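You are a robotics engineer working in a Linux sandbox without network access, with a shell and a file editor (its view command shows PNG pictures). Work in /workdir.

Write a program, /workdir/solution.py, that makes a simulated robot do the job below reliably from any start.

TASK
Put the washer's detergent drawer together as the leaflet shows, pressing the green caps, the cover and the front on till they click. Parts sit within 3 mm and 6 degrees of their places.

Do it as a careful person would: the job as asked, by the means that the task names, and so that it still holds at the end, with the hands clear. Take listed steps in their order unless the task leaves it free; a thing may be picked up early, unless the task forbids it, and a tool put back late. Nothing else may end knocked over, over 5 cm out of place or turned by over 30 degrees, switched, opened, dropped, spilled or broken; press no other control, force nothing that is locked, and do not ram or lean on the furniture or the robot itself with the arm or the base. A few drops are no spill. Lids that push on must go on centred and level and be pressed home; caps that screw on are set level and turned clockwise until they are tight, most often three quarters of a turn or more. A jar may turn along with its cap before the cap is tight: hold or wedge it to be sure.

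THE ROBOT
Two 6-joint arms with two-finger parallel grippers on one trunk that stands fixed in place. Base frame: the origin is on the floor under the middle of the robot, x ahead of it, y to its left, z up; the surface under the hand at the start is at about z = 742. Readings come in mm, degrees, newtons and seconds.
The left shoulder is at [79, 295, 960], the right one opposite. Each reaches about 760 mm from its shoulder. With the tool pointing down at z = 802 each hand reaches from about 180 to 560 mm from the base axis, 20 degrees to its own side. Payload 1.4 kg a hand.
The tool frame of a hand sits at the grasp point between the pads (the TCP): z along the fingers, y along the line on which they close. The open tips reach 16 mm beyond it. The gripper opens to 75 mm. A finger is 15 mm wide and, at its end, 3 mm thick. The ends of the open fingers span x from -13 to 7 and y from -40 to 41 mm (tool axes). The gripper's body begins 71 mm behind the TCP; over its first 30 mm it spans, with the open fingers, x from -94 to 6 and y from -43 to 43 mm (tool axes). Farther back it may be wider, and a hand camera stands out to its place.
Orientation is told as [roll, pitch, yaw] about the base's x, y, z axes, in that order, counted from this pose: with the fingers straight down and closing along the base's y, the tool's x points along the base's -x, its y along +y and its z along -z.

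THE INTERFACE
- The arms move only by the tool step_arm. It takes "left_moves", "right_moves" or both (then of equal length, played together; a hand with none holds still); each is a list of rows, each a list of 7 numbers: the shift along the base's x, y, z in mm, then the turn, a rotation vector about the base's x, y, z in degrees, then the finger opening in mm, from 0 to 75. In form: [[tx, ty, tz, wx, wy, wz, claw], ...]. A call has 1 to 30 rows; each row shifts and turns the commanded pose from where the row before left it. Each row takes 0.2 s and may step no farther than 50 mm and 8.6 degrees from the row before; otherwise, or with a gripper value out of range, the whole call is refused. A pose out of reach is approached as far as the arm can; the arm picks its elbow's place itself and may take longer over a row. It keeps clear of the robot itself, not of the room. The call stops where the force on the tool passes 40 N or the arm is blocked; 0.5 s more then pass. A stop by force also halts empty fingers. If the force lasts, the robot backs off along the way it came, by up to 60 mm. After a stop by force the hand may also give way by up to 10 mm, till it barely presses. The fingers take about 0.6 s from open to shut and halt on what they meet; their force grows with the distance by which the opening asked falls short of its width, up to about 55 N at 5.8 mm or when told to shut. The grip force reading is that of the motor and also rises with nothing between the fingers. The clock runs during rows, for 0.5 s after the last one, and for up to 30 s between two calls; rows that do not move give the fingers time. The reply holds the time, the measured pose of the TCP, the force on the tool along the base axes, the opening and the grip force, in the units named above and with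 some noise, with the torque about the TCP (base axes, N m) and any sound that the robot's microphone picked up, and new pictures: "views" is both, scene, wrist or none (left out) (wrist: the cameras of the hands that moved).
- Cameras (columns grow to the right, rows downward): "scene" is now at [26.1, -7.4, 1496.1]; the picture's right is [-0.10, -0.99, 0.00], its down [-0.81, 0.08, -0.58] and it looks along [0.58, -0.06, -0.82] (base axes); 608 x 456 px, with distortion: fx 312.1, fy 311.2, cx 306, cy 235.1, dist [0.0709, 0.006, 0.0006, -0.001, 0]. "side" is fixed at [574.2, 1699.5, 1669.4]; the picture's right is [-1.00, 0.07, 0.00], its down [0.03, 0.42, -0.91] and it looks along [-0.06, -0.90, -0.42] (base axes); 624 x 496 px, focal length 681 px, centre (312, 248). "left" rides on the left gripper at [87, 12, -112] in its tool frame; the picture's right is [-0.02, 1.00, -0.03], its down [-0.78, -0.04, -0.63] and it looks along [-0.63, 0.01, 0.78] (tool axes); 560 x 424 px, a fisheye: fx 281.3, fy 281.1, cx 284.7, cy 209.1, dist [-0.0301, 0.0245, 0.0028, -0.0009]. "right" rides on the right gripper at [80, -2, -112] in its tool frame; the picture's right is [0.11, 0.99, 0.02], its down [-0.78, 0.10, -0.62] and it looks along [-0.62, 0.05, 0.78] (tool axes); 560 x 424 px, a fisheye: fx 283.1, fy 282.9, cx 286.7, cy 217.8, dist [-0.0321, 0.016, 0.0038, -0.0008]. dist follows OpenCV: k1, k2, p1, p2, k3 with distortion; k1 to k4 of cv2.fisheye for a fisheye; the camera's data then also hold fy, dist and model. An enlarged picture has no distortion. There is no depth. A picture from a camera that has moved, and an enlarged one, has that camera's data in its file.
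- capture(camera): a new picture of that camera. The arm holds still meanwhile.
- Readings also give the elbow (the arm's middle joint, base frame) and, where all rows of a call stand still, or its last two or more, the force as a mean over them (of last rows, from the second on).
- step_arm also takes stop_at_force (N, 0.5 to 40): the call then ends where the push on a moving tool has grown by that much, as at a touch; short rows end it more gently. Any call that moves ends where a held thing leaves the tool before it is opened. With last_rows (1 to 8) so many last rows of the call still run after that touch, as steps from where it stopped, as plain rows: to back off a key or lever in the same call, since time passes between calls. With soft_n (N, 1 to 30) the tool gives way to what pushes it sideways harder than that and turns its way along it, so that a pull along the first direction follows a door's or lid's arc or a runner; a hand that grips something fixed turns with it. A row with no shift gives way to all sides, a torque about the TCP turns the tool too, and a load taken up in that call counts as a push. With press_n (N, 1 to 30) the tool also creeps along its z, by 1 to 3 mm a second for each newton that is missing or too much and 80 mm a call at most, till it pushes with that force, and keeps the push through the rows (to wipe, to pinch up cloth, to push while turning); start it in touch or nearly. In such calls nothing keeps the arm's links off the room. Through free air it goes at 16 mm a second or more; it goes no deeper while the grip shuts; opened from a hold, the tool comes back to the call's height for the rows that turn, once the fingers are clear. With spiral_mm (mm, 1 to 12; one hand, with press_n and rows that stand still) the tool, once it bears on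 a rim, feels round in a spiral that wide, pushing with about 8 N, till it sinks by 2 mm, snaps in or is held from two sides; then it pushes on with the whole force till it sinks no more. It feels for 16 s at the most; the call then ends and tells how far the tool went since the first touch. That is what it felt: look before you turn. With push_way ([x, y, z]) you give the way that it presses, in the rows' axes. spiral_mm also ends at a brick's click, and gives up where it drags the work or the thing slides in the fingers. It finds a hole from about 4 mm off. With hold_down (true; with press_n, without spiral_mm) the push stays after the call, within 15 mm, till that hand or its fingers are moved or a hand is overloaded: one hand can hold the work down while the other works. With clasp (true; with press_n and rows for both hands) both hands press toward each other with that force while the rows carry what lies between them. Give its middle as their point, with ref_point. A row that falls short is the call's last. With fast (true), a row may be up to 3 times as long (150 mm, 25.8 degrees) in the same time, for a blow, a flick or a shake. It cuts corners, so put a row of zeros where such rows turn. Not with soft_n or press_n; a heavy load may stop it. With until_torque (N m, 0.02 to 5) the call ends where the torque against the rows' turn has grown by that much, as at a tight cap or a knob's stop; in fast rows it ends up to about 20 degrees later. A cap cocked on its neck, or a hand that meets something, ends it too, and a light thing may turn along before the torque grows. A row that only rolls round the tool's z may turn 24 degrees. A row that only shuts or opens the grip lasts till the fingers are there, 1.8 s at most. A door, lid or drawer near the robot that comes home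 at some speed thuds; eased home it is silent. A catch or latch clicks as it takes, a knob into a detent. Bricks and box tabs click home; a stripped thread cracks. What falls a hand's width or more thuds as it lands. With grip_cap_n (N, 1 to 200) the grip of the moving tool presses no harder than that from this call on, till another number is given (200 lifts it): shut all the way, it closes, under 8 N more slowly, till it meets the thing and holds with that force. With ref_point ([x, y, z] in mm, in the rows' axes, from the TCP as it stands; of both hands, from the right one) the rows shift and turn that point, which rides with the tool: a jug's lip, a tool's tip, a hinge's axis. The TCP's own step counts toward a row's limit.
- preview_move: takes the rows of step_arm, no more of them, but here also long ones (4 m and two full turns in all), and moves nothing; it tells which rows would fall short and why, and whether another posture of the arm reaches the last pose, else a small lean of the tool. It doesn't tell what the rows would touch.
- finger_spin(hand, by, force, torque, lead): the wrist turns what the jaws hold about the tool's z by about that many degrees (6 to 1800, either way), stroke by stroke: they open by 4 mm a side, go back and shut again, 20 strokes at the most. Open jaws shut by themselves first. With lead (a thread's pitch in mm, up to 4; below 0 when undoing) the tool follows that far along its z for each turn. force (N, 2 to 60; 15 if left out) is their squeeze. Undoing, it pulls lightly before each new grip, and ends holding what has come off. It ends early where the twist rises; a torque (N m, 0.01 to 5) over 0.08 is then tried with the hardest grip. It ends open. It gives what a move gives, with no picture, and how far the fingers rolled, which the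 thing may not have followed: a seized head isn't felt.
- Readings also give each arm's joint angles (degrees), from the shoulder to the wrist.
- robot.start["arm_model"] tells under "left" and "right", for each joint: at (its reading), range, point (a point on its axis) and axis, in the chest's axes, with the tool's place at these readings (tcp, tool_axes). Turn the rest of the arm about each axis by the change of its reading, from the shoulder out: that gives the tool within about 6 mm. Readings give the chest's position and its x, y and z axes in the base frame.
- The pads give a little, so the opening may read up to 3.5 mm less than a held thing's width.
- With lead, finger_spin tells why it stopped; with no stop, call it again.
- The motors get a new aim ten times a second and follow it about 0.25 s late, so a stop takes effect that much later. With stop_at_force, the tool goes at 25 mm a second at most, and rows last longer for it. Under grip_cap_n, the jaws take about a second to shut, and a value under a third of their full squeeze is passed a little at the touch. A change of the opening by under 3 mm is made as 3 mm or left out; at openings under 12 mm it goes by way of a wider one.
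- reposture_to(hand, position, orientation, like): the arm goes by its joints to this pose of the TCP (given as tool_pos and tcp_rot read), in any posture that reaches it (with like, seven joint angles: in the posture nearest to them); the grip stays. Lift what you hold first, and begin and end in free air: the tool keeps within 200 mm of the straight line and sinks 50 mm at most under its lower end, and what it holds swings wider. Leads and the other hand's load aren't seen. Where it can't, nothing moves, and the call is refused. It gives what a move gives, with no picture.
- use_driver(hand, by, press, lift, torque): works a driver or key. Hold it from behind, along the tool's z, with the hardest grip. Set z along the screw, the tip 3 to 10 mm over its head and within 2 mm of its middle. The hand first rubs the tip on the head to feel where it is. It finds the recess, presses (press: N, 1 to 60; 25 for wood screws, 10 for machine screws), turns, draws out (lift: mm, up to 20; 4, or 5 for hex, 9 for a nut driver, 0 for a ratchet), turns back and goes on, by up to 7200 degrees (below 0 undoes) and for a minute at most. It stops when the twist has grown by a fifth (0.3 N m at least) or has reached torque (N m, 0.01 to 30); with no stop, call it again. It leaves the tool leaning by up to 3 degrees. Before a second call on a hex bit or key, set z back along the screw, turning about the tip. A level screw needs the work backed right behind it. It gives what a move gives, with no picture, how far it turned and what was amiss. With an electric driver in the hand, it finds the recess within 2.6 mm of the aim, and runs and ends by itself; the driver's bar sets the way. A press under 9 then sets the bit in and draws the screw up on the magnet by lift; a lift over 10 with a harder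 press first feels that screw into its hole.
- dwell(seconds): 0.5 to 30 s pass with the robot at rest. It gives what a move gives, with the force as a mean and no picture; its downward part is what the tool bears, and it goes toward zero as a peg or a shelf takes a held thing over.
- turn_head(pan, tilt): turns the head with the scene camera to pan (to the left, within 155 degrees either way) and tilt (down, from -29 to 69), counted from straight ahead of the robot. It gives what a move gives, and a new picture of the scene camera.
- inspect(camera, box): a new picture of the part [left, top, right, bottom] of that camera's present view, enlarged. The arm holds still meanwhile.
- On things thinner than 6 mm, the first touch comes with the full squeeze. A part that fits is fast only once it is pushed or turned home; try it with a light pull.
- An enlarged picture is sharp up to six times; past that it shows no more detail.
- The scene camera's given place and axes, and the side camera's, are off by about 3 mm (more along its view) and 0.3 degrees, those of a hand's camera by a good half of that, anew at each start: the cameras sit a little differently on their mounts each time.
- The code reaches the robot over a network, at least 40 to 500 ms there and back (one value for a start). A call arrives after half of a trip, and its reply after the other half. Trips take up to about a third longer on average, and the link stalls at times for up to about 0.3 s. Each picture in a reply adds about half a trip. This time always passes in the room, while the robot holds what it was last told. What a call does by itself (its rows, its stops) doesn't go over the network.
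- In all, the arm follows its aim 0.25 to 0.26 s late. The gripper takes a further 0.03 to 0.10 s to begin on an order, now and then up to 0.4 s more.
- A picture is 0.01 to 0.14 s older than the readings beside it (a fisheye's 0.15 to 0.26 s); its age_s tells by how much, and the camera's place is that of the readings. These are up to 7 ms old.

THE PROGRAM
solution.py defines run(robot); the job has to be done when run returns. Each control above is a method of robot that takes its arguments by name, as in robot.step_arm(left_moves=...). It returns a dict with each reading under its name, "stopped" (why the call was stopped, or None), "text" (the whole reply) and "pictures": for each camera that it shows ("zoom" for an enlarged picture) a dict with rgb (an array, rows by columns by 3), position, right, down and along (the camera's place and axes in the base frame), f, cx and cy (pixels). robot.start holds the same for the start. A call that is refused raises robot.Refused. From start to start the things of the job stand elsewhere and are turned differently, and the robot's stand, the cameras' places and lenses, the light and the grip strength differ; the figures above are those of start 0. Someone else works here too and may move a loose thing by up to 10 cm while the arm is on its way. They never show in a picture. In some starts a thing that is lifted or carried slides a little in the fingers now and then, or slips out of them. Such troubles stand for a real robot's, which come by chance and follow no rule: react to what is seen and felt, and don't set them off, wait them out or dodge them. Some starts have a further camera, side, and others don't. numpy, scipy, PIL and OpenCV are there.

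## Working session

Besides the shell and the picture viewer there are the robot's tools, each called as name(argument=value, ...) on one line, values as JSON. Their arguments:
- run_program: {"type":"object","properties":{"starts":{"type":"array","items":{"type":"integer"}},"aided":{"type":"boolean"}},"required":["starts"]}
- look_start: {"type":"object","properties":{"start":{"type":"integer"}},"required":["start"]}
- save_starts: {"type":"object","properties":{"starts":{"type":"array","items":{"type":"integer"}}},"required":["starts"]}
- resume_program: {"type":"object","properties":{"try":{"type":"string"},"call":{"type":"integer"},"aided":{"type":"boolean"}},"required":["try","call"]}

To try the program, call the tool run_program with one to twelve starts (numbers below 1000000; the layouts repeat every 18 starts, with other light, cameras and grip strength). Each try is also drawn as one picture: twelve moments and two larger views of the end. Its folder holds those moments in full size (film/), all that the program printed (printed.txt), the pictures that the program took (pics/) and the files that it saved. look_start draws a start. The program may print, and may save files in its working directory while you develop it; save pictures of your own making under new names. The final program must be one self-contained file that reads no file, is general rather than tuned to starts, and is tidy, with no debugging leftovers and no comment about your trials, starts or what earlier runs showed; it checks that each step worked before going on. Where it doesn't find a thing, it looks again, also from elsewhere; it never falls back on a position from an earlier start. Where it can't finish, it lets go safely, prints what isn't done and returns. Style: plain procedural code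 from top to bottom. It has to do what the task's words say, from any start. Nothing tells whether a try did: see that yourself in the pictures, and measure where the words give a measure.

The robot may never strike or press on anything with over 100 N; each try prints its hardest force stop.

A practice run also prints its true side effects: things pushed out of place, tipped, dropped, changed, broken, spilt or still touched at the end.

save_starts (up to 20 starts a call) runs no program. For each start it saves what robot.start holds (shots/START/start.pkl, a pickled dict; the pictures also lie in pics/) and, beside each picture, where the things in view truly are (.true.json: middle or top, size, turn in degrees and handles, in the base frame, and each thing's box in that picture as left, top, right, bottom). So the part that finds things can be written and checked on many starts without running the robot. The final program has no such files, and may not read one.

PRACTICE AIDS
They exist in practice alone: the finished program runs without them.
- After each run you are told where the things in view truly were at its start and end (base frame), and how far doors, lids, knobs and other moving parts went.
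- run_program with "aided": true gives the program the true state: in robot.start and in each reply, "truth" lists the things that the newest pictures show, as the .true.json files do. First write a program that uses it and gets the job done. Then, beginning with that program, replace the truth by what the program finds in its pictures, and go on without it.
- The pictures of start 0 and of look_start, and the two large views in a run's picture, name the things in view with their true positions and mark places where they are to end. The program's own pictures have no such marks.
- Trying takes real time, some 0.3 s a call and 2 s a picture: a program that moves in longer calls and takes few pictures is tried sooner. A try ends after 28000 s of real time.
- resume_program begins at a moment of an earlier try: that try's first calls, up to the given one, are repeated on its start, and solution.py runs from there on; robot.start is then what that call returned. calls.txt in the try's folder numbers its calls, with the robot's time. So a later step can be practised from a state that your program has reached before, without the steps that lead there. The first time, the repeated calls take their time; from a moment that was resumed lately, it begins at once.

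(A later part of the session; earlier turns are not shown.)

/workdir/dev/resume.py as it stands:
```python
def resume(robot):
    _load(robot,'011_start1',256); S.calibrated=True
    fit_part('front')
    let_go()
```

```bash
cd /workdir; cat src/d_arm.py src/e_look.py
```

```text
# ---------------------------------------------------------------- the arms
# Joint angles here are: swing, shoulder (from upright), elbow (from straight), wrist pitch,
# wrist side tilt and roll. "Motor" poses are as the robot reads them, all others are true poses.

JOINTS_FROM = np.array([-120, -60, 20, -70, -85, -116.5])
JOINTS_TO = np.array([120, 115, 148, 100, 85, 116.5])


def motor_pose(reply, hand):
    turn = Rotation.from_euler("xyz", reply[hand + "_tcp_rot"], degrees=True).as_matrix()
    return pose(reply[hand + "_tool_pos"], turn @ DOWN)


def new_arm(start, hand):
    model = start["arm_model"][hand]
    point, axis = np.array(model["point"]), np.array(model["axis"])
    wrist = point[5] + axis[5] * (axis[5] @ (point[4] - point[5]))
    return SimpleNamespace(base=np.r_[point[0, :2], point[1, 2]] + start["chest position"],
                           offset=size(point[1, :2] - point[0, :2]),
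                           links=(size(point[3] - point[1]), size(point[4] - point[3]), size(wrist - point[4])),
                           tool=np.array(model["tool_axes"]) @ (model["tcp"] - wrist),
                           aim=motor_pose(start, hand), read=motor_pose(start, hand),
                           claw=75, opening=start[hand + "_opening"], holds=None, grasp=0,
                           lag=np.zeros(6), sightings=[], weights=None)


def joint_angles(hand, T):
    """The joint angles for a tool pose; beyond reach, those of the stretched arm."""
    arm = S.arms[hand]
    upper, fore, last = arm.links
    wrist = T[:3, 3] - T[:3, :3] @ arm.tool - arm.base
    swing = np.arctan2(wrist[1], wrist[0])
    R = rot([0, 0, -np.degrees(swing)]) @ T[:3, :3]
    pitch = np.arctan2(R[0, 2], R[2, 2]) % (2 * np.pi)
    out = np.hypot(wrist[0], wrist[1]) - arm.offset - last * np.sin(pitch)
    up = wrist[2] - last * np.cos(pitch)
    elbow = np.arccos(np.clip((out ** 2 + up ** 2 - upper ** 2 - fore ** 2) / (2 * upper * fore), -1, 1))
    shoulder = np.arctan2(out, up) - np.arctan2(fore * np.sin(elbow), upper + fore * np.cos(elbow))
    return np.degrees([swing, shoulder, elbow, pitch - shoulder - elbow,
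                       -np.arcsin(np.clip(R[1, 2], -1, 1)), np.arctan2(R[1, 0], R[1, 1])])


def joint_room(q):
    """How far the nearest joint is from the end of its range."""
    return min(np.min((q - JOINTS_FROM) * [1, 1, 1.4, 1, 1, 1]), np.min(JOINTS_TO - q))


def chain(hand, q):
    """The tool's pose at these joint angles, and how it changes with each of them."""
    arm = S.arms[hand]
    links = [arm.base, (arm.offset, 0, 0), *[(0, 0, length) for length in arm.links], (0, 0, 0)]
    T, axes, points = np.eye(4), [], []
    for link, axis, angle in zip(links, np.eye(3)[[2, 1, 1, 1, 0, 2]], q):
        T = T @ pose(link, rot(axis * angle))
        axes.append(T[:3, :3] @ axis)
        points.append(T[:3, 3])
    T = T @ pose(arm.tool)
    return T, np.r_[np.radians(np.cross(axes, T[:3, 3] - points)).T, np.transpose(axes)]


def reachable(hand, T):
    """A motor pose near T that the arm can take: if need be, the tool leans outward."""
    for _ in range(30):
        q = joint_angles(hand, T)
        if q[2] > JOINTS_FROM[2] and q[3] < JOINTS_TO[3]:
            break
        T = nudge(T, np.r_[0, 0, 0, rot([0, 0, q[0]]) @ (0, -1, 0)])
    return T if joint_room(q) > 0 else chain(hand, np.clip(q, JOINTS_FROM, JOINTS_TO))[0]


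def posture(hand, T):
    """What the error of a motor pose depends on: fixed offsets, and sag and play in the joints."""
    q = joint_angles(hand, T)
    J = chain(hand, q)[1]
    fixed = np.hstack([J * [1.2, 1.2, 1.5, 2, 2, 2], np.sqrt(spread(5, 0.4)),
                       np.kron(np.eye(2), T[:3, :3]) @ np.sqrt(spread(2, 0.7))])
    return SimpleNamespace(q=q, fixed=fixed, sag=J * 0.4, play=J @ J.T * 0.15 ** 2 + spread(0.3, 0.05))


def likeness(a, b):
    return a.fixed @ b.fixed.T + a.sag @ b.sag.T * np.exp(-0.5 * np.sum((a.q - b.q) ** 2) / 60 ** 2)


def learn_error(hand, true, doubt):
    """Note where a hand was seen to be. Its reading's error is learnt as a Gaussian process."""
    arm = S.arms[hand]
    new = posture(hand, arm.read)
    new.error, new.noise = diff(true, arm.read), new.play + doubt
    arm.sightings = [old for old in arm.sightings if size(old.q - new.q) > 4][-40:] + [new]
    arm.weights = np.linalg.inv(np.block([[likeness(a, b) + (a.noise if a is b else 0) for b in arm.sightings]
                                          for a in arm.sightings]))


def reading_error(hand, T):
    """The expected error of a motor pose, and its covariance."""
    arm, here = S.arms[hand], posture(hand, T)
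    doubt = likeness(here, here) + here.play
    if not arm.sightings:
        return np.zeros(6), doubt
    shared = np.hstack([likeness(here, old) for old in arm.sightings])
    doubt = doubt - shared @ arm.weights @ shared.T
    last = arm.sightings[-1]
    shared[:, -6:] += last.noise * np.exp(-0.5 * np.sum((here.q - last.q) ** 2) / 25 ** 2)
    return shared @ arm.weights @ np.concatenate([old.error for old in arm.sightings]), (doubt + doubt.T) / 2


def for_motors(hand, T):
    """The motor pose at which the tool truly is at T."""
    return nudge(T, -reading_error(hand, nudge(T, -reading_error(hand, T)[0]))[0])


def where(name):
    """The world pose of a part, a hand or a camera."""
    if name == "world":
        return np.eye(4)
    parent, relative = S.frames[name]
    return where(parent) @ relative


def attach(name, parent):
    S.frames[name] = parent, inv(where(parent)) @ where(name)


def take_readings(reply):
    for hand, arm in S.arms.items():
        arm.read, arm.opening = motor_pose(reply, hand), reply[hand + "_opening"]
        S.frames[hand] = "world", nudge(arm.read, reading_error(hand, arm.read)[0])
    S.clicks += any(sound in reply["text"] for sound in ("click", "snap"))
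    for arm in S.arms.values():
        if arm.holds and (arm.opening < arm.grasp / 2 or "left the" in (reply["stopped"] or "")):
            name, arm.holds = arm.holds, None
            attach(name, "world")
            raise Setback(f"the {name} slipped out of the fingers")


def line(start, goal, pace):
    """Poses from start to goal, at most pace mm and 8 degrees apart."""
    change = diff(goal, start)
    count = int(max(size(change[:3]) / pace, size(change[3:]) / 8)) + 1
    return [nudge(start, change * (k + 1) / count) for k in range(count)]


def drive(hand, aims, pace=45, still=1, may_stop=False, **options):
    """Send a hand through these motor poses, and let it stand for some rows."""
    arm = S.arms[hand]
    path = [arm.aim]
    for aim in aims:
        path += line(path[-1], reachable(hand, aim), pace)
    path += path[-1:] * still
    for first in range(0, len(path) - 1, 30):
        steps = list(zip(path[first:first + 30], path[first + 1:]))
        reply = S.robot.step_arm(**{hand + "_moves": [[*diff(b, a).tolist(), float(arm.claw)] for a, b in steps]}, **options)
        fell_short = "out of reach" in reply["text"]
        arm.aim = steps[-1][1]
        if reply["stopped"] or fell_short:
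            arm.aim = nudge(motor_pose(reply, hand), arm.lag * [1, 1, 0, 1, 1, 1])
        take_readings(reply)
        if fell_short and size(diff(steps[-1][1], arm.read)) > 20 and not may_stop:
            raise Setback(f"the {hand} hand did not arrive")
        if reply["stopped"] and not may_stop:
            raise Setback(f"the {hand} hand met something")
        if reply["stopped"]:
            break
    return reply


def shift(hand, goal, pace=8, learn=0.0, **options):
    """A short straight move that allows for the arm's lag behind its aim, and may learn that lag."""
    arm = S.arms[hand]
    reply = drive(hand, [nudge(for_motors(hand, goal), arm.lag)], pace, **options)
    arm.lag = arm.lag + np.asarray(learn) * (np.clip(diff(arm.aim, arm.read), -12, 12) - arm.lag)
    return reply


def ease(hand, goal, heights):
    """Come down on the goal in small steps, so that the aim is mended on the way."""
    for height in heights:
        shift(hand, raised(goal, height), learn=0.6)


def swing_path(hand, start, goal):
    """Poses from start to goal along even joint motion that doesn't dip below the straight line."""
    q0, q1 = joint_angles(hand, start), joint_angles(hand, goal)
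    count = int(max(np.abs(q1 - q0).max() / 6, size(diff(goal, start)[:3]) / 28)) + 2
    path = []
    for share in (1 - np.cos(np.linspace(0, np.pi, count + 1)[1:-1])) / 2:
        T = chain(hand, q0 + share * (q1 - q0))[0]
        path.append(raised(T, max(0, start[2, 3] + share * (goal[2, 3] - start[2, 3]) - T[2, 3])))
    return path + [goal]


def load_cloud(hand):
    """Points of a hand and of what it holds, in the tool frame."""
    arm = S.arms[hand]
    clouds = [hand_model(round(arm.opening)).cloud]
    if arm.holds:
        clouds.append(apply(S.frames[arm.holds][1], PARTS[arm.holds].model.cloud * S.scale))
    return np.vstack(clouds)


def arm_cloud(hand, T):
    """World points of a hand at T, of its load and of its forearm."""
    arm, q = S.arms[hand], joint_angles(hand, T)
    elbow = turned(q[0], arm.base) @ pose((arm.offset, 0, 0), rot([0, q[1], 0])) @ pose((0, 0, arm.links[0]), rot([0, q[2], 0]))
    forearm = lathe(0, 0, [(55, z) for z in np.linspace(0, arm.links[1] + 40, 8)], 8)
    return np.vstack([apply(T, load_cloud(hand)[::2]), apply(elbow, forearm)])


def gap_between(points, others):
    return cKDTree(others).query(points)[0].min()


def aloft(hand, T, height):
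    """T, raised until the hand and its load are at least this high above the table."""
    return raised(T, max(0, S.table + height - apply(T, load_cloud(hand))[:, 2].min()))


def route(hand, goal, height):
    """Motor poses that rise to this height above the table, swing round the other arm, and come
    down on the goal. None if the other arm is in the way."""
    arm, other = S.arms[hand], OTHER[hand]
    up, over, down = (reachable(hand, for_motors(hand, T))
                      for T in (aloft(hand, where(hand), height), aloft(hand, goal, height), goal))
    obstacle = cKDTree(arm_cloud(other, S.arms[other].read))

    def gap(T):
        return obstacle.query(arm_cloud(hand, T), distance_upper_bound=60)[0].min()

    def outward(T, angle):
        return reachable(hand, turned(angle * np.sign(arm.base[1]), arm.base) @ pose(-arm.base) @ T)

    for first, last in sorted(product((0, 20, 45), repeat=2), key=sum) if min(gap(over), gap(down)) > 30 else ():
        stops = [up] + [outward(T, angle) for T, angle in ((up, first), (over, last)) if angle] + [over]
        way = [T for a, b in zip(stops, stops[1:]) for T in swing_path(hand, a, b)]
        least = min(38, gap(up) - 4, gap(over) - 4)
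        if all(gap(T) > least for T in way):
            return line(arm.aim, up, 12) + way + line(over, down, 12)
    return None


def travel(hand, goal, height=90, give_way=True):
    """Take a hand to a distant goal; if need be, the other hand gives way."""
    arm = S.arms[hand]
    way = route(hand, goal, height)
    if not way and give_way:
        park(OTHER[hand], False)
        way = route(hand, goal, height)
    if not way:
        raise Setback("the arms are in each other's way")
    drive(hand, way)
    arm.lag = np.clip(diff(arm.aim, arm.read), -4, 4) / 2
    arm.aim = nudge(arm.read, 2 * arm.lag)


def set_claw(hand, opening, **options):
    S.arms[hand].claw = min(75, opening)
    return drive(hand, [], still=4, **options)


def park(hand, give_way=True):
    """Take a hand to its own side, out of the scene camera's view of the work."""
    base = S.arms[hand].base
    side = np.sign(base[1])
    rest = turned(60 * side, base + [90, 220 * side, -10]) @ pose(axes=DOWN)
    if size(diff(rest, S.arms[hand].read)) > 30:
        travel(hand, nudge(rest, reading_error(hand, rest)[0]), 130, give_way)


# ---------------------------------------------------------------- looking

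SEEN = 0.5  # the share of a part's edges that must be found in a hand camera's picture
FOUND = 0.62  # and in the scene camera's
SURE = 0.8  # with this share, no other place needs to be considered


def zoom(camera, points, margin=10):
    """An enlarged picture that shows these world points with a margin in mm."""
    lens = S.lenses[camera]
    local = apply(inv(where(camera + " camera")), points)
    uv = pixels(lens, local[local[:, 2] > 10])
    frame = np.array(lens["rgb"].shape[1::-1])
    half = np.ptp(uv, axis=0) / 2 + margin * lens["f"] / np.median(np.linalg.norm(local, axis=1))
    shape = frame / frame[0] if camera == "scene" else np.ones(2)
    half = np.clip(np.max(half / shape), frame[0] / 12, 170) * shape
    middle = np.clip((uv.min(0) + uv.max(0)) / 2, half, frame - half)
    reply = S.robot.inspect(camera=camera, box=[int(v) for v in np.r_[middle - half, middle + half]])
    return dict(reply["pictures"]["zoom"])


def corners_of(name, T=None):
    return apply(where(name) if T is None else T, PARTS[name].model.corners * S.scale)


def middle_of(name, T=None):
    return apply(where(name) if T is None else T, PARTS[name].model.bounds.mean(0) * S.scale)


def known_parts():
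    return [name for name in PARTS if name in S.frames]


def rides_on(name, other):
    parent = S.frames[name][0]
    return parent == other or parent != "world" and rides_on(parent, other)


def body_in(camera, name):
    M = inv(where(camera + " camera")) @ where(name)
    if name in HANDS:
        return hand_model(round(S.arms[name].opening), name != camera), M, 1.0
    return PARTS[name].model, M, S.scale


def blockers(camera, name):
    """The other bodies that may hide some of this one from the camera."""
    def cone(body):
        middle = apply(body[1], body[0].bounds.mean(0) * body[2])
        ratio = size(np.ptp(body[0].bounds, axis=0)) / 2 / size(middle)
        return unit(middle), np.arcsin(ratio) if ratio < 1 else np.pi

    axis, angle = cone(body_in(camera, name))
    bodies = [body_in(camera, other) for other in (*HANDS, *known_parts()) if other != name]
    return [body for body in bodies if np.arccos(min(1, cone(body)[0] @ axis)) < angle + cone(body)[1]]


def usual_doubt(name):
    """How far a frame may have strayed against its parent since it was last seen."""
    parent = S.frames[name][0]
    if name in HANDS:
        return 2 * reading_error(name, S.arms[name].read)[1]
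    if name not in PARTS:
        return spread(0.02, 0.005)
    if parent in HANDS:
        return spread((3, 1, 3), (2.5, 5, 1.5))
    if parent == "world":
        return spread((1.5, 1.5, 0.7), (0.3, 0.3, 1))
    return spread((0.5, 0.5, 1), 0.7)


def wide_doubt(name):
    """The same if it has been pushed, or has slid in the fingers."""
    if name in PARTS and S.frames[name][0] == "world":
        return spread((5, 5, 2), (0.7, 0.7, 4))
    return usual_doubt(name) * (3 if name in HANDS else 7)


def relation(nodes, a, b):
    """How b's pose in a's frame, and the scale, change with the world poses of the nodes."""
    J = np.zeros((7, 6 * len(nodes) + 1))
    J[6, -1] = b not in HANDS or a == "world"
    back = where(a)[:3, :3].T
    for name, sign in ((a, -1), (b, 1)):
        if name != "world":
            k = 6 * nodes.index(name)
            J[:6, k:k + 6] = sign * np.kron(np.eye(2), back)
            if name == a:
                J[:3, k + 3:k + 6] = back @ np.radians(np.cross(np.eye(3), where(b)[:3, 3] - where(a)[:3, 3]))
    return J


def adjust(nodes, ties):
    """Move the nodes to agree best with all ties, and give their covariance.

    A tie is (a, b, pose of b in a, scale, H, g): normal equations for a change from that pose."""
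    for _ in range(3):
        normal, pull = 0, 0
        for a, b, relative, scale, H, g in ties:
            J = relation(nodes, a, b)
            change = np.r_[diff(inv(where(a)) @ where(b), relative), 100 * (S.scale - scale) * J[6, -1]]
            normal, pull = normal + J.T @ H @ J, pull + J.T @ (g - H @ change)
        step = np.linalg.solve(normal, pull)
        moved = {name: nudge(where(name), step[6 * k:6 * k + 6]) for k, name in enumerate(nodes)}
        for name in nodes:
            parent = S.frames[name][0]
            S.frames[name] = parent, inv(moved.get(parent, np.eye(4))) @ moved[name]
        S.scale += step[-1] / 100
    return np.linalg.inv(normal)


def with_growth(doubt, percent=0.001):
    full = np.diag(np.full(7, float(percent) ** 2))
    full[:6, :6] = doubt
    return full


def register(pictures, names, doubts=None, growth=0.001):
    """Fit the named bodies in all pictures at once, and update them and the hands.

    Gives for each the best share of its edges that a picture showed."""
    nodes = []
    for name in [camera + " camera" for camera in pictures] + list(names):
        while name != "world" and name not in nodes:
            nodes.append(name)
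            name = S.frames[name][0]
    priors = []
    for name in nodes:
        doubt = with_growth(doubts[name] if name in (doubts or {}) else usual_doubt(name), growth * len(nodes) ** 0.5)
        priors.append((S.frames[name][0], name, S.frames[name][1], S.scale, np.linalg.inv(doubt), np.zeros(7)))
    ties, shares = {}, {}

    def tie(camera, name, body, width):
        scan = scan_edges(pictures[camera], body, blockers(camera, name), 6)
        if scan:
            H, g, shares[camera, name] = match(scan, np.zeros(7), width)
            ties[camera, name] = camera + " camera", name, body[1], body[2], H, g

    covariance = adjust(nodes, priors)
    for _, name, camera in product(range(len(pictures)), names, pictures):
        if (camera, name) not in ties:
            J = relation(nodes, camera + " camera", name)
            doubt = J @ covariance @ J.T + with_growth(spread(0.7, 0.4))
            found, body = fit(pictures[camera], body_in(camera, name), doubt, blockers(camera, name),
                              int(np.clip(np.trace(doubt[:3, :3]) ** 0.5, 2, 12)))
            change = diff(body[1], body_in(camera, name)[1])
            if found > SEEN and change @ np.linalg.solve(doubt[:6, :6], change) < 28:
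                tie(camera, name, body, 1)
                covariance = adjust(nodes, priors + list(ties.values()))
    for width in (1.5, 1, 1):
        for camera, name in list(ties):
            tie(camera, name, body_in(camera, name), width)
        covariance = adjust(nodes, priors + list(ties.values()))
    for hand in {camera for camera, name in ties if camera in HANDS and name in PARTS and S.frames[name][0] != camera}:
        k = 6 * nodes.index(hand)
        learn_error(hand, where(hand), covariance[k:k + 6, k:k + 6])
    return {name: max(shares.get((camera, name), 0) for camera in pictures) for name in names}


def resting(name, axes, floor):
    """A part with these axes, its middle over the origin and its lowest point at this height."""
    T = pose(axes=axes)
    return pose((*-middle_of(name, T)[:2], floor - corners_of(name, T)[:, 2].min())) @ T


def fit_in_scene(picture, name, T, doubt, growth=0.001):
    """Fit a part near a world pose in a picture of the scene camera: (share found, pose, scale)."""
    eye = where("scene camera")
    back = np.kron(np.eye(2), eye[:3, :3].T)
    poses = {other: T @ inv(where(name)) @ where(other) if rides_on(other, name) else where(other) for other in known_parts()}
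    others = [(PARTS[other].model, inv(eye) @ P, S.scale) for other, P in poses.items()
              if other != name and size(middle_of(other, P) - middle_of(name, T)) < 150]
    found, (_, M, scale) = fit(picture, (PARTS[name].model, inv(eye) @ T, S.scale),
                               with_growth(back @ doubt @ back.T, growth), others)
    return found, eye @ M, scale


def confirm(name, T, doubt, growth=0.001):
    """Look closely with the scene camera for a part near T: (share found, pose, scale)."""
    picture = zoom("scene", corners_of(name, T), 20)
    fits = [fit_in_scene(picture, name, T @ turned(turn), doubt, growth) for turn in (0, *PARTS[name].twins) * 2]
    return max(fits, key=lambda result: result[0])


def survey_pictures():
    """Overlapping enlarged pictures of all the table that the hands can reach."""
    return {y: zoom("scene", box((220, 720), (y - 230, y + 230), [S.table + 20]), 0) for y in (0, 360, -360)}


def search(name, pictures, doubt, growth):
    """Seek a part all over the table. Gives the likeliest poses."""
    spec = PARTS[name]
    step = min(12, 700 / size(np.ptp(spec.model.bounds, axis=0)))
    yaws = [0] if spec.turns is ROUND else np.arange(0, 360 / len(spec.turns), step)
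    stances = [resting(name, rot([0, 0, yaw]), S.table + 2) for yaw in yaws]
    taken = [middle_of(other) for other in known_parts() if other not in (name, "shell") and not rides_on(other, name)]
    fits = []
    for y, picture in pictures.items():
        for T in sweep(picture, name, stances, product(range(230, 740, 60), range(y - 150, y + 151, 60))):
            if all(size(middle_of(name, T) - middle) > 12 for middle in taken):
                fits.append(fit_in_scene(picture, name, T, doubt, growth))
    fits.sort(key=lambda result: -result[0])
    return [T for found, T, _ in fits[:3] if found > 0.5]


def locate(name, rise=2.0, growth=0.001, pictures=None):
    """Find a loose part with the scene camera: where it was last, or else anywhere."""
    doubt = spread((rise + 2, rise + 2, rise), (0.3, 0.3, 4))

    def places():
        if name in S.frames:
            yield where(name)
        yield from search(name, pictures or survey_pictures(), doubt, growth)

    for hand in HANDS:
        park(hand)
    best = 0, None, None
    for T in places():
        best = max(best, confirm(name, T, doubt, growth), key=lambda result: result[0])
        if best[0] > min(SURE, S.shares.get(name, 1) - 0.05):
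            break
    if best[0] < FOUND:
        raise Setback(f"the {name} was not found")
    S.shares[name], S.frames[name], S.scale = max(best[0], 0.72), ("world", best[1]), best[2]


def free_table(without):
    """A function that tells how far points (x, y) lie from anything that isn't bare table."""
    picture = zoom("scene", box((170, 620), (-350, 350), [S.table]), 0)
    xs, ys = np.arange(170, 620, 2), np.arange(-350, 350, 2)
    eye = inv(where("scene camera"))
    grid = pixels(picture, apply(eye, box(xs, ys, [S.table]))).reshape(len(xs), len(ys), 2).astype(np.float32)
    colour = cv2.GaussianBlur(features(picture), (0, 0), 1)
    top = cv2.remap(colour, grid, None, cv2.INTER_LINEAR)
    unlike = top - np.median(top[30:130], (0, 1))
    edge = np.hypot(*(np.linalg.norm(g, axis=2) for g in np.gradient(top, axis=(0, 1))))
    taken = (np.linalg.norm(unlike * [0.4, 1, 1], axis=2) > 0.17) | (edge > 0.07)
    ignored = np.zeros(colour.shape[:2], np.uint8)
    cv2.fillConvexPoly(ignored, cv2.convexHull(pixels(picture, apply(eye, corners_of(without))).astype(np.int32)), 1)
    taken &= cv2.dilate(cv2.remap(ignored, grid, None, cv2.INTER_NEAREST), np.ones((11, 11))) == 0
    taken[[0, -1]] = taken[:, [0, -1]] = True
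    room = 2 * cv2.distanceTransform((~taken).astype(np.uint8), cv2.DIST_L2, 5)

    def room_at(points):
        cells = np.clip((np.atleast_2d(points)[:, :2] - [xs[0], ys[0]]) / 2, 0, np.array(room.shape) - 1).astype(int)
        return room[cells[:, 0], cells[:, 1]].min()

    return room_at
```

```bash
cd /workdir; cat src/f_plan.py src/g_job.py
```

```text
# ---------------------------------------------------------------- planning

def clearance(points, without=None):
    """How far these world points stay from the table and from the parts that stand on it."""
    room = points[:, 2].min() - S.table
    for name in known_parts():
        model = PARTS[name].model
        if name != without and S.frames[name][0] not in HANDS:
            local = apply(inv(where(name)), points) / S.scale
            local = local[np.all((local > model.bounds[0] - 15) & (local < model.bounds[1] + 15), 1)]
            room = min(room, distance_to(model, local).min() if len(local) else 15)
    return room


def grips(name):
    """The ways to grip a part, each with the pose of the pads' middle in the part's frame."""
    for (middle, axis, width, slant), flip, lean in product(PARTS[name].holds, (0, 180), range(-56, 57, 7)):
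        axes = rot([0, 0, flip + 90 * (axis == 0)]) @ DOWN @ rot([0, lean, 0])
        yield SimpleNamespace(pads=pose(np.multiply(middle, S.scale), axes), width=width * S.scale,
                              slant=slant, lean=abs(lean))


def station(hand, name, grip, T, picking):
    """The best way to have a gripped part at T: its cost, the part's turn, the tool's pose in the
    part's frame, and how far the fingers can open there. None if there is no way."""
    ways = []
    for turn, slant in product(PARTS[name].turns, range(-grip.slant, grip.slant + 1, 2) if picking else [0]):
        tool = turned(turn) @ grip.pads @ pose(axes=rot([slant, 0, 0])) @ pose((0, 0, -10))
        if (T @ tool)[2, 2] > -0.45 or joint_room(joint_angles(hand, T @ tool)) < -10:
            continue
        motors = for_motors(hand, T @ tool)
        q = joint_angles(hand, motors)
        room = min(joint_room(q), joint_room(joint_angles(hand, raised(motors, 50))) + 6)
        if room > 3:
            ways.append((abs(slant) + 0.3 * grip.lean + 0.02 * abs(q[5]) + max(0, 18 - room) ** 2 / 6, turn, slant, tool))
    best = None
    for cost, turn, slant, tool in sorted(ways, key=lambda way: way[0]):
        for gap, penalty in ((20, 0), (14, 3), (8, 8), (5, 16)) if picking else ((10, 0), (7, 2), (4, 6)):
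            if best and cost + penalty >= best.cost:
                break
            opening = min(75, round(grip.width + gap))
            cloud = apply(T @ tool, hand_model(opening).cloud)
            room = min(clearance(np.vstack([cloud + (0, 0, z) for z in (0, 12, 30)]), name),
                       distance_to(PARTS[name].model, apply(inv(T), cloud) / S.scale).min() * 4)
            total = cost + penalty + max(0, 6 - room) ** 2
            if room > 0.5 and not (best and total >= best.cost):
                best = SimpleNamespace(cost=total, turn=turn, slant=slant, tool=tool, opening=opening)
    return best


def plan_carry(name, start, end):
    """The best hand and grip to take a part from one pose to another, or None."""
    best = None
    for grip, hand in product(sorted(grips(name), key=lambda grip: grip.lean), HANDS):
        if best and best.cost < 1.2 * grip.lean:
            break
        pick = station(hand, name, grip, start, True)
        put = pick and station(hand, name, grip, end, False)
        if put:
            across = max(0, -np.sign(S.arms[hand].base[1]) * start[1, 3]) / 10
            cost = pick.cost + put.cost + 0.6 * grip.lean + across
            if not best or cost < best.cost:
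                best = SimpleNamespace(cost=cost, hand=hand, grip=grip, pick=pick, put=put, end=end)
    return best


def seat_of(name, shell=None):
    """The world pose that a part is to have, on the shell as it stands or as given."""
    spec = PARTS[name]
    if shell is None:
        under = where(spec.on)
    else:
        under = shell if spec.on == "shell" else seat_of(spec.on, shell)
    return under @ pose(np.multiply(spec.seat, S.scale))


def plan_bench():
    """Where to set the shell so that both arms can work on it, and how to take it there."""
    room_at = free_table("shell")
    outline = PARTS["shell"].model.cloud * S.scale
    plans = []
    for yaw in (45, 225, 30, 210, 60, 240):
        spots = []
        for x, y in product(range(300, 431, 10), range(-90, 91, 15)):
            T = turned(yaw, (x, y, S.table))
            room = room_at(np.vstack([apply(T, outline), corners_of("front", seat_of("front", T))]))
            spots.append((np.hypot(x - 345, y) / 5 + max(0, 30 - room) ** 2 / 6 + abs(yaw % 180 - 45) / 2, T))
        cost, T = min(spots, key=lambda spot: spot[0])
        if plans and cost > min(plan.cost for plan in plans):
            continue
        plan = plan_carry("shell", where("shell"), T)
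        if plan:
            later = [plan_carry(name, where(name), seat_of(name, T)) for name in ("cover", "front")]
            plan.cost = cost + plan.cost / 3 + sum(each.cost if each else 150 for each in later)
            plans.append(plan)
    if not plans:
        raise Setback("the shell is out of reach")
    return min(plans, key=lambda plan: plan.cost)


def bare_spot(room_at, side):
    spots = box(range(260, 461, 20), range(120 * side, 321 * side, 20 * side), [S.table])
    return min(spots, key=lambda p: size(p[:2] - (340, 230 * side)) + 5 * max(0, 90 - room_at(p)))


def plan_restage(name):
    """A place on the bare table from which the part can be taken to its seat, and the way there."""
    room_at = free_table(name)
    plans = []
    for side in (1, -1):
        spot = bare_spot(room_at, side)
        for yaw in range(0, 360 // len(PARTS[name].turns), 30):
            T = turned(yaw, spot)
            plan = room_at(corners_of(name, T)) > 8 and plan_carry(name, where(name), T)
            onward = plan and plan_carry(name, T, seat_of(name))
            if onward:
                plan.cost = plan.cost / 3 + onward.cost + size(spot - where(name)[:3, 3]) / 30
                plans.append(plan)
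    if not plans:
        raise Setback(f"the {name} cannot be gripped where it lies")
    return min(plans, key=lambda plan: plan.cost)


def plan_lay_aside(hand):
    """A place on the bare table for the part that this hand holds."""
    name = S.arms[hand].holds
    spot = bare_spot(free_table(name), np.sign(S.arms[hand].base[1]))
    end = max((turned(yaw, spot) for yaw in ROUND), key=lambda T: joint_room(joint_angles(hand, T @ inv(S.frames[name][1]))))
    return SimpleNamespace(hand=hand, end=end, put=SimpleNamespace(turn=0))


def plan_watch(hand, name, T, tool):
    """A pose from which this hand's camera sees a part at T while the other hand is at tool."""
    target, mount = middle_of(name, T), S.frames[hand + " camera"][1]
    other = OTHER[hand]
    other_sight = unit(target - (tool @ S.frames[other + " camera"][1])[:3, 3])
    busy = np.vstack([arm_cloud(other, raised(tool, height)) for height in (0, 50, 100)])
    cloud = hand_model(75).cloud[::4]
    options = []
    for yaw, lean, aside, distance in product(range(0, 360, 15), (15, 28, 40, 52), (-0.5, 0, 0.5), (250, 300, 360)):
        axes = rot([0, 0, yaw]) @ rot([0, -lean, 0]) @ DOWN
        sight = axes @ unit(np.array([-0.3, aside, 1]))
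        post = pose(target - distance * sight - axes @ mount[:3, 3], axes)
        if joint_room(joint_angles(hand, post)) > 8 and apply(post, cloud)[:, 2].min() > S.table + 85:
            across = size(np.cross(sight, other_sight))
            options.append((across - distance / 600 - abs(sight[2] + 0.58), post))
    best = -np.inf, None
    for merit, post in sorted(options, key=lambda option: -option[0]):
        if merit + 1.5 < best[0]:
            break
        points = arm_cloud(hand, post)
        if gap_between(points, busy) < 45 or np.any((points[:, 0] < 120) & (np.abs(points[:, 1]) < 200)):
            continue
        back = inv(post @ mount)
        body = PARTS[name].model, back @ T, S.scale
        others = [(hand_model(75, False), back @ post, 1.0), (hand_model(round(S.arms[other].opening)), back @ tool, 1.0)]
        shown, whole = (len(visible_edges(S.lenses[hand], body, hiding, 200)[0]) for hiding in (others, ()))
        merit += 1.5 * shown / max(whole, 1)
        if merit > best[0] and route(hand, post, 90):
            best = merit, post
    return best[1]


# ---------------------------------------------------------------- the steps

def look(hands, names, doubts=None, growth=0.001, margin=10):
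    """Measure these parts or fingers with the cameras of these hands; all of them must show."""
    for _ in range(2):
        pictures = {}
        for hand in hands:
            points = [apply(where(name), box((-38, 7), (-46, 46), (-22, 16))) if name in HANDS else corners_of(name)
                      for name in names]
            pictures[hand] = zoom(hand, np.vstack(points), margin)
        missing = [name for name, share in register(pictures, names, doubts, growth).items() if share < SEEN]
        if not missing:
            return
        doubts = {**(doubts or {}), **{name: wide_doubt(name) for name in (*hands, *missing)}}
        margin += 25
    raise Setback(f"the {missing[0]} is not where it was expected")


def watch(hand, name, T, tool):
    """Bring the other hand to watch this one at work, if it can. Gives the hands that see the work."""
    post = plan_watch(OTHER[hand], name, T, tool)
    if post is None:
        return [hand]
    S.arms[OTHER[hand]].claw = 75
    travel(OTHER[hand], post, give_way=False)
    return [OTHER[hand], hand]


def calibrate():
    """Find how the cameras sit on the hands, the parts' size and the table's height."""
    for hand in HANDS:
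        look([hand], [hand], {hand + " camera": spread(3.5, 0.2)})
    locate("shell", 8, 1.5)
    hand = HANDS[int(where("shell")[1, 3] < 0)]
    outward = unit(middle_of("shell")[:2] - S.arms[hand].base[:2])
    over = turned(np.degrees(np.arctan2(outward[1], outward[0])), middle_of("shell") + (*(-70 * outward), 90))
    over = over @ pose(axes=rot([0, -18, 0]) @ DOWN)
    travel(hand, over)
    look([hand], ["shell"], margin=40)
    hands = watch(hand, "shell", raised(where("shell"), 45), over)
    look(hands[:1], ["shell"], margin=50)
    guess = S.scale
    look(hands, ["shell", hand], {hand: spread(6, 1) for hand in HANDS}, 2)
    # The fingers have shown the true size, and so how far the shell is from the scene camera.
    farther = pose((S.scale / guess - 1) * (where("shell") - where("scene camera"))[:3, 3])
    for name in ("shell", *HANDS):
        S.frames[name] = "world", farther @ where(name)
    for arm in S.arms.values():
        arm.sightings = []
    S.table = where("shell")[2, 3]
    look(hands, ["shell"])
    S.calibrated = True


def survey():
    """Find all the loose parts."""
    for hand in HANDS:
        park(hand)
    pictures = survey_pictures()
    for name in STEPS:
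        if name not in S.frames:
            locate(name, pictures=pictures)


def pick(name, plan):
    """Grip a part and lift it a little."""
    hand, arm = plan.hand, S.arms[plan.hand]
    arm.claw = 75
    travel(hand, aloft(hand, where(name) @ plan.pick.tool, 90))
    look([hand], [name], margin=35)
    arm.claw = max(plan.pick.opening, 40)
    ease(hand, where(name) @ plan.pick.tool, [34])
    look([hand], [name])
    arm.claw = plan.pick.opening
    goal = where(name) @ plan.pick.tool
    ease(hand, goal, (29, 22, 10, 4))
    arm.claw = min(arm.claw, plan.grip.width + 8)
    for _ in range(5):
        if diff(where(hand), goal)[2] > 1:
            ease(hand, goal, [-0.5])
    set_claw(hand, 0, grip_cap_n=45 if plan.grip.width > 12 else 200)
    if not -4.5 < arm.opening - plan.grip.width < 3 or arm.opening < 0.5:
        set_claw(hand, plan.pick.opening, grip_cap_n=200)
        raise Setback(f"the fingers missed the {name}")
    arm.holds, arm.grasp = name, arm.opening
    S.frames[name] = hand, pose((0, 0, 10)) @ inv(plan.grip.pads)
    shift(hand, raised(where(hand), 25), 5)
    look([hand], [name])


def release(hand, opening):
    arm = S.arms[hand]
    name, arm.holds = arm.holds, None
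    attach(name, "world")
    set_claw(hand, opening, grip_cap_n=200)
    arm.lag = arm.lag * [1, 1, 0, 1, 1, 1]
    shift(hand, raised(where(hand), 35), 6)


def lower(hand, goal, force):
    """Go down toward the goal until the load pushes with this force, then ease off. Gives the height still missing."""
    if not shift(hand, raised(goal, -5 - 2 * force), 4, may_stop=True, stop_at_force=force)["stopped"]:
        shift(hand, raised(goal, where(hand)[2, 3] - goal[2, 3] - 2), 15)
    return where(hand)[2, 3] - goal[2, 3]


def set_down(name, plan, height=90):
    """Stand the held part on the table."""
    hand = plan.hand
    goal = plan.end @ turned(plan.put.turn) @ inv(S.frames[name][1])
    travel(hand, raised(goal, 20), height)
    ease(hand, goal, (12, 5, 0, -3))
    release(hand, S.arms[hand].opening + 16)


def move_shell():
    plan = plan_bench()
    pick("shell", plan)
    set_down("shell", plan, 30)
    locate("shell", 4)


def thread(hand, mouth):
    """Ease the held part into the mouth of its seat. If it lands on the rim, slide it in."""
    for height in (8, 5, 2.5, 1.5, 1):
        ease(hand, mouth, [height])
        if height < 3 and size(diff(where(hand), mouth)[:2]) < 0.9:
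            break
    for k in range(11):
        wide = max(0, min(1, (k - 2) / 3))
        aside = np.r_[rot([0, 0, 144 * k]) @ (1.6 * wide, 0, -6.5), 0, 0, 0.7 * wide * (k % 3 - 1)]
        shift(hand, nudge(mouth, aside), 2, learn=(0.8, 0.8, 0, 0.5, 0.5, 0.5))
        if diff(where(hand), mouth)[2] < -3.5:
            return True
    return False


def insert(name, plan):
    """Bring the held part over its place, line it up by sight, and push it home."""
    hand, spec = plan.hand, PARTS[name]
    names = list(dict.fromkeys(["shell", spec.on, name]))

    def seat():
        return seat_of(name) @ turned(plan.put.turn)

    def goal():
        return seat() @ inv(S.frames[name][1])

    entry = spec.entry * S.scale
    travel(hand, aloft(hand, goal(), 80))
    hands = watch(hand, name, raised(seat(), entry), goal())
    look(hands, names, margin=20)
    for _ in range(4):
        ease(hand, goal(), [entry + 13])
        look(hands, names)
        if thread(hand, raised(goal(), entry)):
            break
        S.arms[hand].lag = np.zeros(6)
    else:
        raise Setback(f"the {name} does not go in")
    clicks = S.clicks
    for force in (14, 22, 30):
        left = lower(hand, goal(), force)
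        if S.clicks > clicks if spec.clicks else left < 4.5:
            break
    release(hand, plan.put.opening)
    look(hands, names, {name: spread((1, 1, 4), 1)})
    off = min((diff(where(name) @ turned(turn), seat_of(name)) for turn in spec.turns), key=size)
    if size(off[:3]) > 3.5 or size(off[3:5]) > 6 or spec.clicks and S.clicks == clicks:
        raise Setback(f"the {name} is not home")
    attach(name, spec.on)


def fit_part(name):
    plan = plan_carry(name, where(name), seat_of(name))
    if not plan:
        locate(name)
        plan = plan_restage(name)
        pick(name, plan)
        set_down(name, plan)
        raise Setback(f"the {name} had to be set down for a new grip")
    pick(name, plan)
    insert(name, plan)


def let_go():
    """Set down what the hands hold, on a bare part of the table, and take them out of the way."""
    for hand in HANDS:
        if aloft(hand, where(hand), 80)[2, 3] > where(hand)[2, 3]:
            drive(hand, [for_motors(hand, aloft(hand, where(hand), 100))], 10, may_stop=True)
    for hand in HANDS:
        park(hand)
    for hand, arm in S.arms.items():
        if arm.holds:
            set_down(arm.holds, plan_lay_aside(hand))
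            park(hand)


def persist(step, *names):
    """Try a step on these parts until it works; after a setback, find them and the shell anew."""
    for attempt in range(6):
        try:
            if attempt:
                let_go()
                for arm in S.arms.values():
                    arm.sightings = []
                for name in ("shell", *names) if S.calibrated else ():
                    locate(name)
            return step(*names)
        except (Setback, S.robot.Refused) as setback:
            trouble = setback
    raise Setback(trouble)


def begin(robot):
    start = robot.start
    vars(S).update(robot=robot, rng=np.random.default_rng(0), frames={}, shares={}, scale=0.975, table=742.0, clicks=0, calibrated=False,
                   arms={hand: new_arm(start, hand) for hand in HANDS}, lenses=dict(start["pictures"]))
    for hand in HANDS:
        S.frames[hand + " camera"] = hand, inv(S.arms[hand].read) @ camera_pose(S.lenses[hand])
    reply = robot.turn_head(pan=0, tilt=55)
    S.lenses["scene"] = reply["pictures"]["scene"]
    S.frames["scene camera"] = "world", camera_pose(S.lenses["scene"])
    take_readings(reply)


def run(robot):
    begin(robot)
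    to_do = list(STEPS)
    try:
        for step in (calibrate, survey, move_shell):
            persist(step)
        while to_do:
            persist(fit_part, to_do[0])
            del to_do[0]
    except Setback as setback:
        print(f"Stopped because {setback}. Not fitted: {', '.join(to_do)}.")
    try:
        let_go()
    except (Setback, robot.Refused) as setback:
        print(f"The hands may not be clear: {setback}.")
```

```bash
cd /workdir; cat dev/tail.py; cat mk.sh ev.sh lg.sh; cat dev/ed.py; ls dev runs | head -100; nproc; free -g
```

```text
# ================= DEV TAIL =================
import os as _os, time as _time, pickle as _pickle, json as _json, traceback as _tb, functools as _ft
np.set_printoptions(precision=1, suppress=True, linewidth=220, floatmode='fixed')
_D = SimpleNamespace(n=0, log=None, rec=[], depth=0, t=0, k=0, truth={}, dir='.', t0=_time.time())
_TN = {'detergent drawer shell': 'shell', 'liquid gate': 'gate', 'powder sieve': 'sieve', 'cup cover': 'cover', 'drawer front': 'front'}
def _log(*a):
    print(f"[{_D.n:3d} {_D.t:5.0f}s]" + ' ' * _D.depth, *a, file=_D.log, flush=True)
def _p6(T): return np.r_[T[:3, 3], Rotation.from_matrix(T[:3, :3]).as_euler('xyz', degrees=True)]
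class _Proxy:
    def __init__(s, r): s.r = r; s.start = r.start; s.Refused = r.Refused; s.f = open(_D.dir + '/replies.pkl', 'wb'); s.dump('start', {}, r.start)
    def dump(s, name, k, rep):
        r = dict(rep); r['pictures'] = {c: {**{a: b for a, b in p.items() if a != 'features'}, 'rgb': cv2.imencode('.png', np.asarray(p['rgb']))[1]} for c, p in rep.get('pictures', {}).items()}
        _pickle.dump((name, k, r), s.f); s.f.flush()
    def __getattr__(s, name):
        def call(**k):
            rep = getattr(s.r, name)(**k); _D.n += 1; _D.t = rep.get('t', _D.t); s.dump(name, k, rep)
            if rep.get('truth'): _D.truth = rep['truth']
            if name == 'step_arm':
                h = 'left' if 'left_moves' in k else 'right'
                extra = [l for l in rep['text'].splitlines() if not l.startswith(('stops so far', 't:', 'left_', 'right_', 'chest', 'head', 'left joints', 'right joints'))]
                opt = {a: b for a, b in k.items() if 'moves' not in a}
                rows = np.array(k[h + '_moves'])
                _log('  .', h[0], len(rows), rows[:, :3].sum(0), 'at', np.array(rep[h + '_tool_pos']), 'F', np.array(rep[h + '_wrist_force']), 'o', rep[h + '_opening'], rep[h + '_finger_force'], opt or '', ('!! ' + ' | '.join(extra)) if extra else '')
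            return rep
        return call
def _draw(pic, bodies):
    im = np.asarray(pic['rgb']).copy(); im = cv2.resize(im, None, fx=1.5, fy=1.5, interpolation=cv2.INTER_CUBIC)
    for (b, o), col in zip(bodies, [(255, 0, 255), (255, 255, 0), (0, 255, 255), (255, 0, 0), (0, 255, 0)] * 3):
        e, p, _ = visible_edges(pic, b, o)
        if len(p):
            for u, v in pixels(pic, p) * 1.5 - 0.5: cv2.circle(im, (int(u * 16), int(v * 16)), 14, col, -1, cv2.LINE_AA, 4)
    return im
def _save(tag, ims):
    _D.k += 1; h = max(i.shape[0] for i in ims)
    f = f'{_D.dir}/o{_D.n:03d}_{tag.replace(" ", "")}.jpg'
    cv2.imwrite(f, np.hstack([np.pad(i, ((0, h - i.shape[0]), (0, 0), (0, 0))) for i in ims])[..., ::-1], [1, 88]); return _os.path.basename(f)
def _wrap(name, after=None, before=None):
    if name not in globals(): return
    f = globals()[name]
    @_ft.wraps(f)
    def g(*a, **k):
        t = _time.process_time()
        if before: before(*a, **k)
        if not after: _log('>', name, *[x for x in a if isinstance(x, (str, int, float))])
        _D.depth += 1
        try: r = f(*a, **k)
        except Setback as e:
            if not getattr(e, 'told', 0): _log('SETBACK', name, e); e.told = 1
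            raise
        finally: _D.depth -= 1
        if after: after(r, f'({_time.process_time() - t:.1f}s)', *a, **k)
        return r
    globals()[name] = g
def _before_reg(pictures, names, *a, **k): _D.was = {n: where(n) for n in S.frames}; _D.rel = {n: S.frames[n][1] for n in S.frames}
def _after_reg(r, dt, pictures, names, *a, **k):
    f = _save(names[-1], [_draw(p, [(body_in(c, n), blockers(c, n)) for n in names]) for c, p in pictures.items()])
    _log('REG', list(pictures), {n: round(float(v), 2) for n, v in r.items()}, f'scale {S.scale:.4f}', f, dt)
    for n in dict.fromkeys([*pictures, *names]):
        if n in HANDS: _log('     ', n, 'moved', diff(where(n), _D.was[n]), 'err', diff(where(n), S.arms[n].read), *(['mount', diff(S.frames[n + ' camera'][1], _D.rel[n + ' camera'])] if n in names else []))
        elif n in PARTS:
            s = ['     ', n, _p6(where(n)), 'moved', diff(S.frames[n][1], _D.rel[n])]
            if n != 'shell' and PARTS[n].on in S.frames and size(diff(where(n), seat_of(n))[:2]) < 30: s += ['VS SEAT', _p6(inv(seat_of(n)) @ where(n))]
            _log(*s)
def _after_fis(r, dt, picture, name, *a, **k): _D.fits.append((r, picture))
def _before_conf(*a, **k): _D.pre = [round(float(f[0][0]), 2) for f in _D.fits]; _D.fits = []
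def _after_conf(r, dt, name, *a, **k):
    (found, T, sc), pic = max(_D.fits, key=lambda f: f[0][0])
    f = _save(name, [_draw(pic, [((PARTS[name].model, inv(where('scene camera')) @ T, sc), ())])])
    _log('CONFIRM', name, sorted(_D.pre)[::-1][:5], [round(float(f[0][0]), 2) for f in _D.fits], _p6(T), f'{sc:.3f}', f, dt); _D.fits = []
_D.fits = []
def _show(plan):
    return plan and f"{plan.hand} cost {plan.cost:.0f} lean {plan.grip.lean} w {plan.grip.width:.0f} pick {plan.pick.cost:.0f}/{plan.pick.opening} put {plan.put.cost:.0f}/{plan.put.opening} end {_p6(plan.end)}"
def _checkpoint(*a, **k):
    st = {k: v for k, v in vars(S).items() if k != 'robot'}
    _pickle.dump(st, open(f'{_D.dir}/state{_D.n}.pkl', 'wb'))
_wrap('register', _after_reg, _before_reg); _wrap('fit_in_scene', _after_fis); _wrap('confirm', _after_conf, _before_conf)
for _n in ('plan_bench', 'plan_restage'): _wrap(_n, lambda r, dt, *a, _n=_n, **k: _log(_n, _show(r), dt))
_wrap('plan_watch', lambda r, dt, h, *a, **k: _log('plan_watch', None if r is None else (r[:3, 3], joint_angles(h, r)), dt))
_wrap('lower', lambda r, dt, *a, **k: _log('lower ->', r))
_wrap('search', lambda r, dt, n, *a, **k: _log('search', n, len(r), dt))
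_wrap('pick', None, lambda n, plan, *a, **k: _log('PLAN', _show(plan)))
for _n in ('calibrate', 'locate', 'set_down', 'insert', 'release', 'press', 'let_go', 'check_seat', 'push_home'): _wrap(_n)
for _n in ('survey', 'move_shell', 'fit_part'): _wrap(_n, None, _checkpoint)
def _after_shift(r, dt, hand, goal, *a, **k):
    if getattr(_D, 'mouth', None) is not None: _D.trace.append(diff(where(hand), _D.mouth)[[0, 1, 2, 5]])
def _before_thread(hand, mouth, *a): _D.mouth = mouth; _D.trace = []
def _after_thread(r, dt, *a): _D.mouth = None; _log('THREAD', r, len(_D.trace), *[t for t in _D.trace[2:]])
_wrap('shift', _after_shift); _wrap('thread', _after_thread, _before_thread)
_run = run
def run(robot):
    _D.log = open(_D.dir + '/log.txt', 'w')
    robot = _Proxy(robot)
    try:
        if robot.start.get('t', 1) > 0.5:
            cfg = {}; exec(open('/workdir/dev/resume.py').read(), globals())
            resume(robot)
        else: _run(robot)
    except BaseException as e:
        _log(_tb.format_exc()); print(_tb.format_exc()[-700:])
    _log(f'END cpu {_time.process_time():.0f}s wall {_time.time() - _D.t0:.0f}s'); print(f'calls {_D.n} cpu {_time.process_time():.0f}s wall {_time.time() - _D.t0:.0f}s')
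def _load(robot, folder, n):
    vars(S).update(_pickle.load(open(f'/workdir/runs/{folder}/state{n}.pkl', 'rb')), robot=robot); _D.n = n
#!/bin/bash
cd /workdir
if [ "$1" = final ]; then cat src/[a-z]_*.py > solution.py; else cat src/[a-z]_*.py dev/tail.py > solution.py; fi
python3 -c "import solution" && wc -l solution.py
#!/bin/bash
for d in /workdir/runs/$1*; do echo "== $(basename $d)"; grep -h "SETBACK\|Error\|END\|passed its limit\|THREAD False\|thud" $d/log.txt | sed 's/  */ /g; s/ at \[.*!!//' | cut -c1-${W:-130}; done
#!/bin/bash
# lg.sh run [from [to]] : condensed log ; V=1 also moves ; V=2 also hand errors
f=$(ls -d /workdir/runs/$1* | head -1)/log.txt
awk -v a=${2:-0} -v b=${3:-99999} '{s=$0; sub(/^\[ */,"",s); n=s+0; if (substr($0,1,1)!="[" || (n>=a && n<=b)) print}' $f | sed 's/  */ /g; s/\[ /[/g; s/^\[\([0-9]*\) [0-9]*s\]/\1/; s/-0\.0/0/g; s/\b0\.0\b/0/g' | { if [ -z "$V" ]; then grep -v '^[0-9]* \. [lr] [^!]*$'; else cat; fi; } | { if [ "$V" != 2 ]; then grep -v '^[0-9]* \(left\|right\) moved'; else cat; fi; } | sed "s/; the commanded pose now lies on the row's line, as far along as the tool got//; s/: the force on the tool changed by as much as was asked//; s/ scale [0-9.]* o[0-9]*_[a-z]*.jpg//" | cut -c1-${W:-260}
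def sub(p,*pairs):
    p=p if p.startswith('/') else '/workdir/src/'+p; s=open(p).read()
    for a,b in zip(pairs[::2],pairs[1::2]):
        assert a in s,(p,a); s=s.replace(a,b)
    open(p,'w').write(s)
def func(p,name,new):
    """replace a top-level function"""
    import re
    p='/workdir/src/'+p; s=open(p).read()
    i=s.index('def '+name+'('); m=re.search(r'\n\n\n(?=\S|$)',s[i:]); j=i+m.end() if m else len(s)
    open(p,'w').write(s[:i]+(new.strip('\n')+('\n\n\n' if m else '\n') if new else '')+s[j:])
dev:
c1.py
c2.py
c3.py
cal.py
data.py
dimfit.py
e1.py
e2.py
ed.py
exp006.py
geo.py
models.py
par.json
replay.py
resume.py
scales.npy
t_coll.py
t_fing.py
t_free.py
t_front.py
t_scene.py
tail.py
views_blue.pkl
views_cap.pkl
views_cover.pkl
views_fingers.pkl
views_front.pkl
views_gate.pkl
views_shell.pkl
views_sieve.pkl
views_yellow.pkl
vis.py

runs:
002_start1
003_start0
004_start18
004_start19
004_start20
004_start21
004_start22
004_start23
004_start24
004_start25
004_start26
004_start27
004_start28
004_start29
005_start0
006_start1
007_start1
008_start1
009_start1
010_start1
011_start1
012_start1
013_start1
014_start1
015_start1
016_start1
017_start30
017_start31
017_start32
017_start33
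018_start30
018_start31
018_start33
018_start34
018_start35
018_start36
018_start38
018_start39
2
               total        used        free      shared  buff/cache   available
Mem:               3           0           3           0           0           3
Swap:              0           0           0
```

```bash
cd /workdir; ./ev.sh 018 | cut -c1-200
```

```text
== 018_start30
[194 394s] SETBACK insert the left hand met something
TypeError: 'numpy.float64' object cannot be interpreted as an integer
[198 410s] END cpu 64s wall 539s
== 018_start31
[334 678s] END cpu 80s wall 814s
== 018_start33
[191 371s] SETBACK insert the left hand met something
TypeError: 'numpy.float64' object cannot be interpreted as an integer
[197 388s] END cpu 86s wall 536s
== 018_start34
[ 66 180s] SETBACK pick the softener cup is not where it was expected
[ 96 238s] SETBACK shift the left hand did not arrive
TypeError: 'numpy.float64' object cannot be interpreted as an integer
[102 259s] END cpu 85s wall 385s
== 018_start35
[ 80 187s] SETBACK fit_part the softener cup had to be set down for a new grip
[148 297s] THREAD False 14 [ 0.3 -0.1 2.2 -0.0] [ 0.9 -0.4 -0.9 0.0] [ 0.5 -0.7 -0.9 0.1] [ 0.4 -0.6 -0.8 0.1] [ 0.7 -0.2 -0.9 0.1
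[165 317s] THREAD False 14 [-0.3 -0.3 2.8 0.1] [ 0.1 -0.8 -1.1 -0.0] [ 0.1 -0.8 -1.1 -0.1] [ 0.4 -0.2 -0.8 0.1] [ 0.3 -0.5 -0.7 -0
[184 338s] THREAD False 16 [ 0.5 -0.8 4.4 0.2] [ 1.0 -1.5 3.7 0.2] [ 0.6 -0.8 1.3 -0.1] [ 0.6 -0.9 -1.3 -0.2] [ 1.0 -0.1 -1.3 -0.1
[203 360s] THREAD False 16 [ 0.9 -1.0 5.1 0.2] [ 0.3 -0.9 3.4 0.1] [ 0.1 -0.3 2.4 0.2] [ 1.0 -1.2 -1.5 0.1] [ 1.1 -1.1 -1.4 -0.1] 
[203 360s] SETBACK insert the bleach cup does not go in
TypeError: 'numpy.float64' object cannot be interpreted as an integer
[207 374s] END cpu 71s wall 516s
== 018_start36
[ 80 196s] SETBACK fit_part the softener cup had to be set down for a new grip
[249 502s] SETBACK pick the left hand did not arrive
[368 749s] END cpu 116s wall 909s
== 018_start38
[124 238s] THREAD False 14 [-0.0 0.4 3.2 -0.1] [ 1.6 -0.8 -0.8 0.1] [ 1.3 -1.3 -0.5 -0.0] [ 1.3 -1.0 -0.7 -0.0] [ 1.2 -1.1 -0.6 -0
[171 304s] THREAD False 14 [ 0.1 -0.5 3.2 -0.0] [ 0.7 -1.6 -0.2 -0.0] [ 0.5 -1.4 -0.2 -0.0] [ 0.8 -0.9 -0.5 0.1] [ 0.8 -0.9 -0.5 -
[198 343s] SETBACK insert the right hand did not arrive
[199 344s] SETBACK let_go the left hand did not arrive
[200 345s] SETBACK let_go the left hand did not arrive
[201 345s] SETBACK let_go the left hand did not arrive
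[202 346s] SETBACK let_go the left hand did not arrive
[203 347s] SETBACK let_go the left hand did not arrive
[204 348s] SETBACK let_go the left hand did not arrive
[204 348s] END cpu 65s wall 498s
== 018_start39
[318 573s] END cpu 84s wall 728s
```

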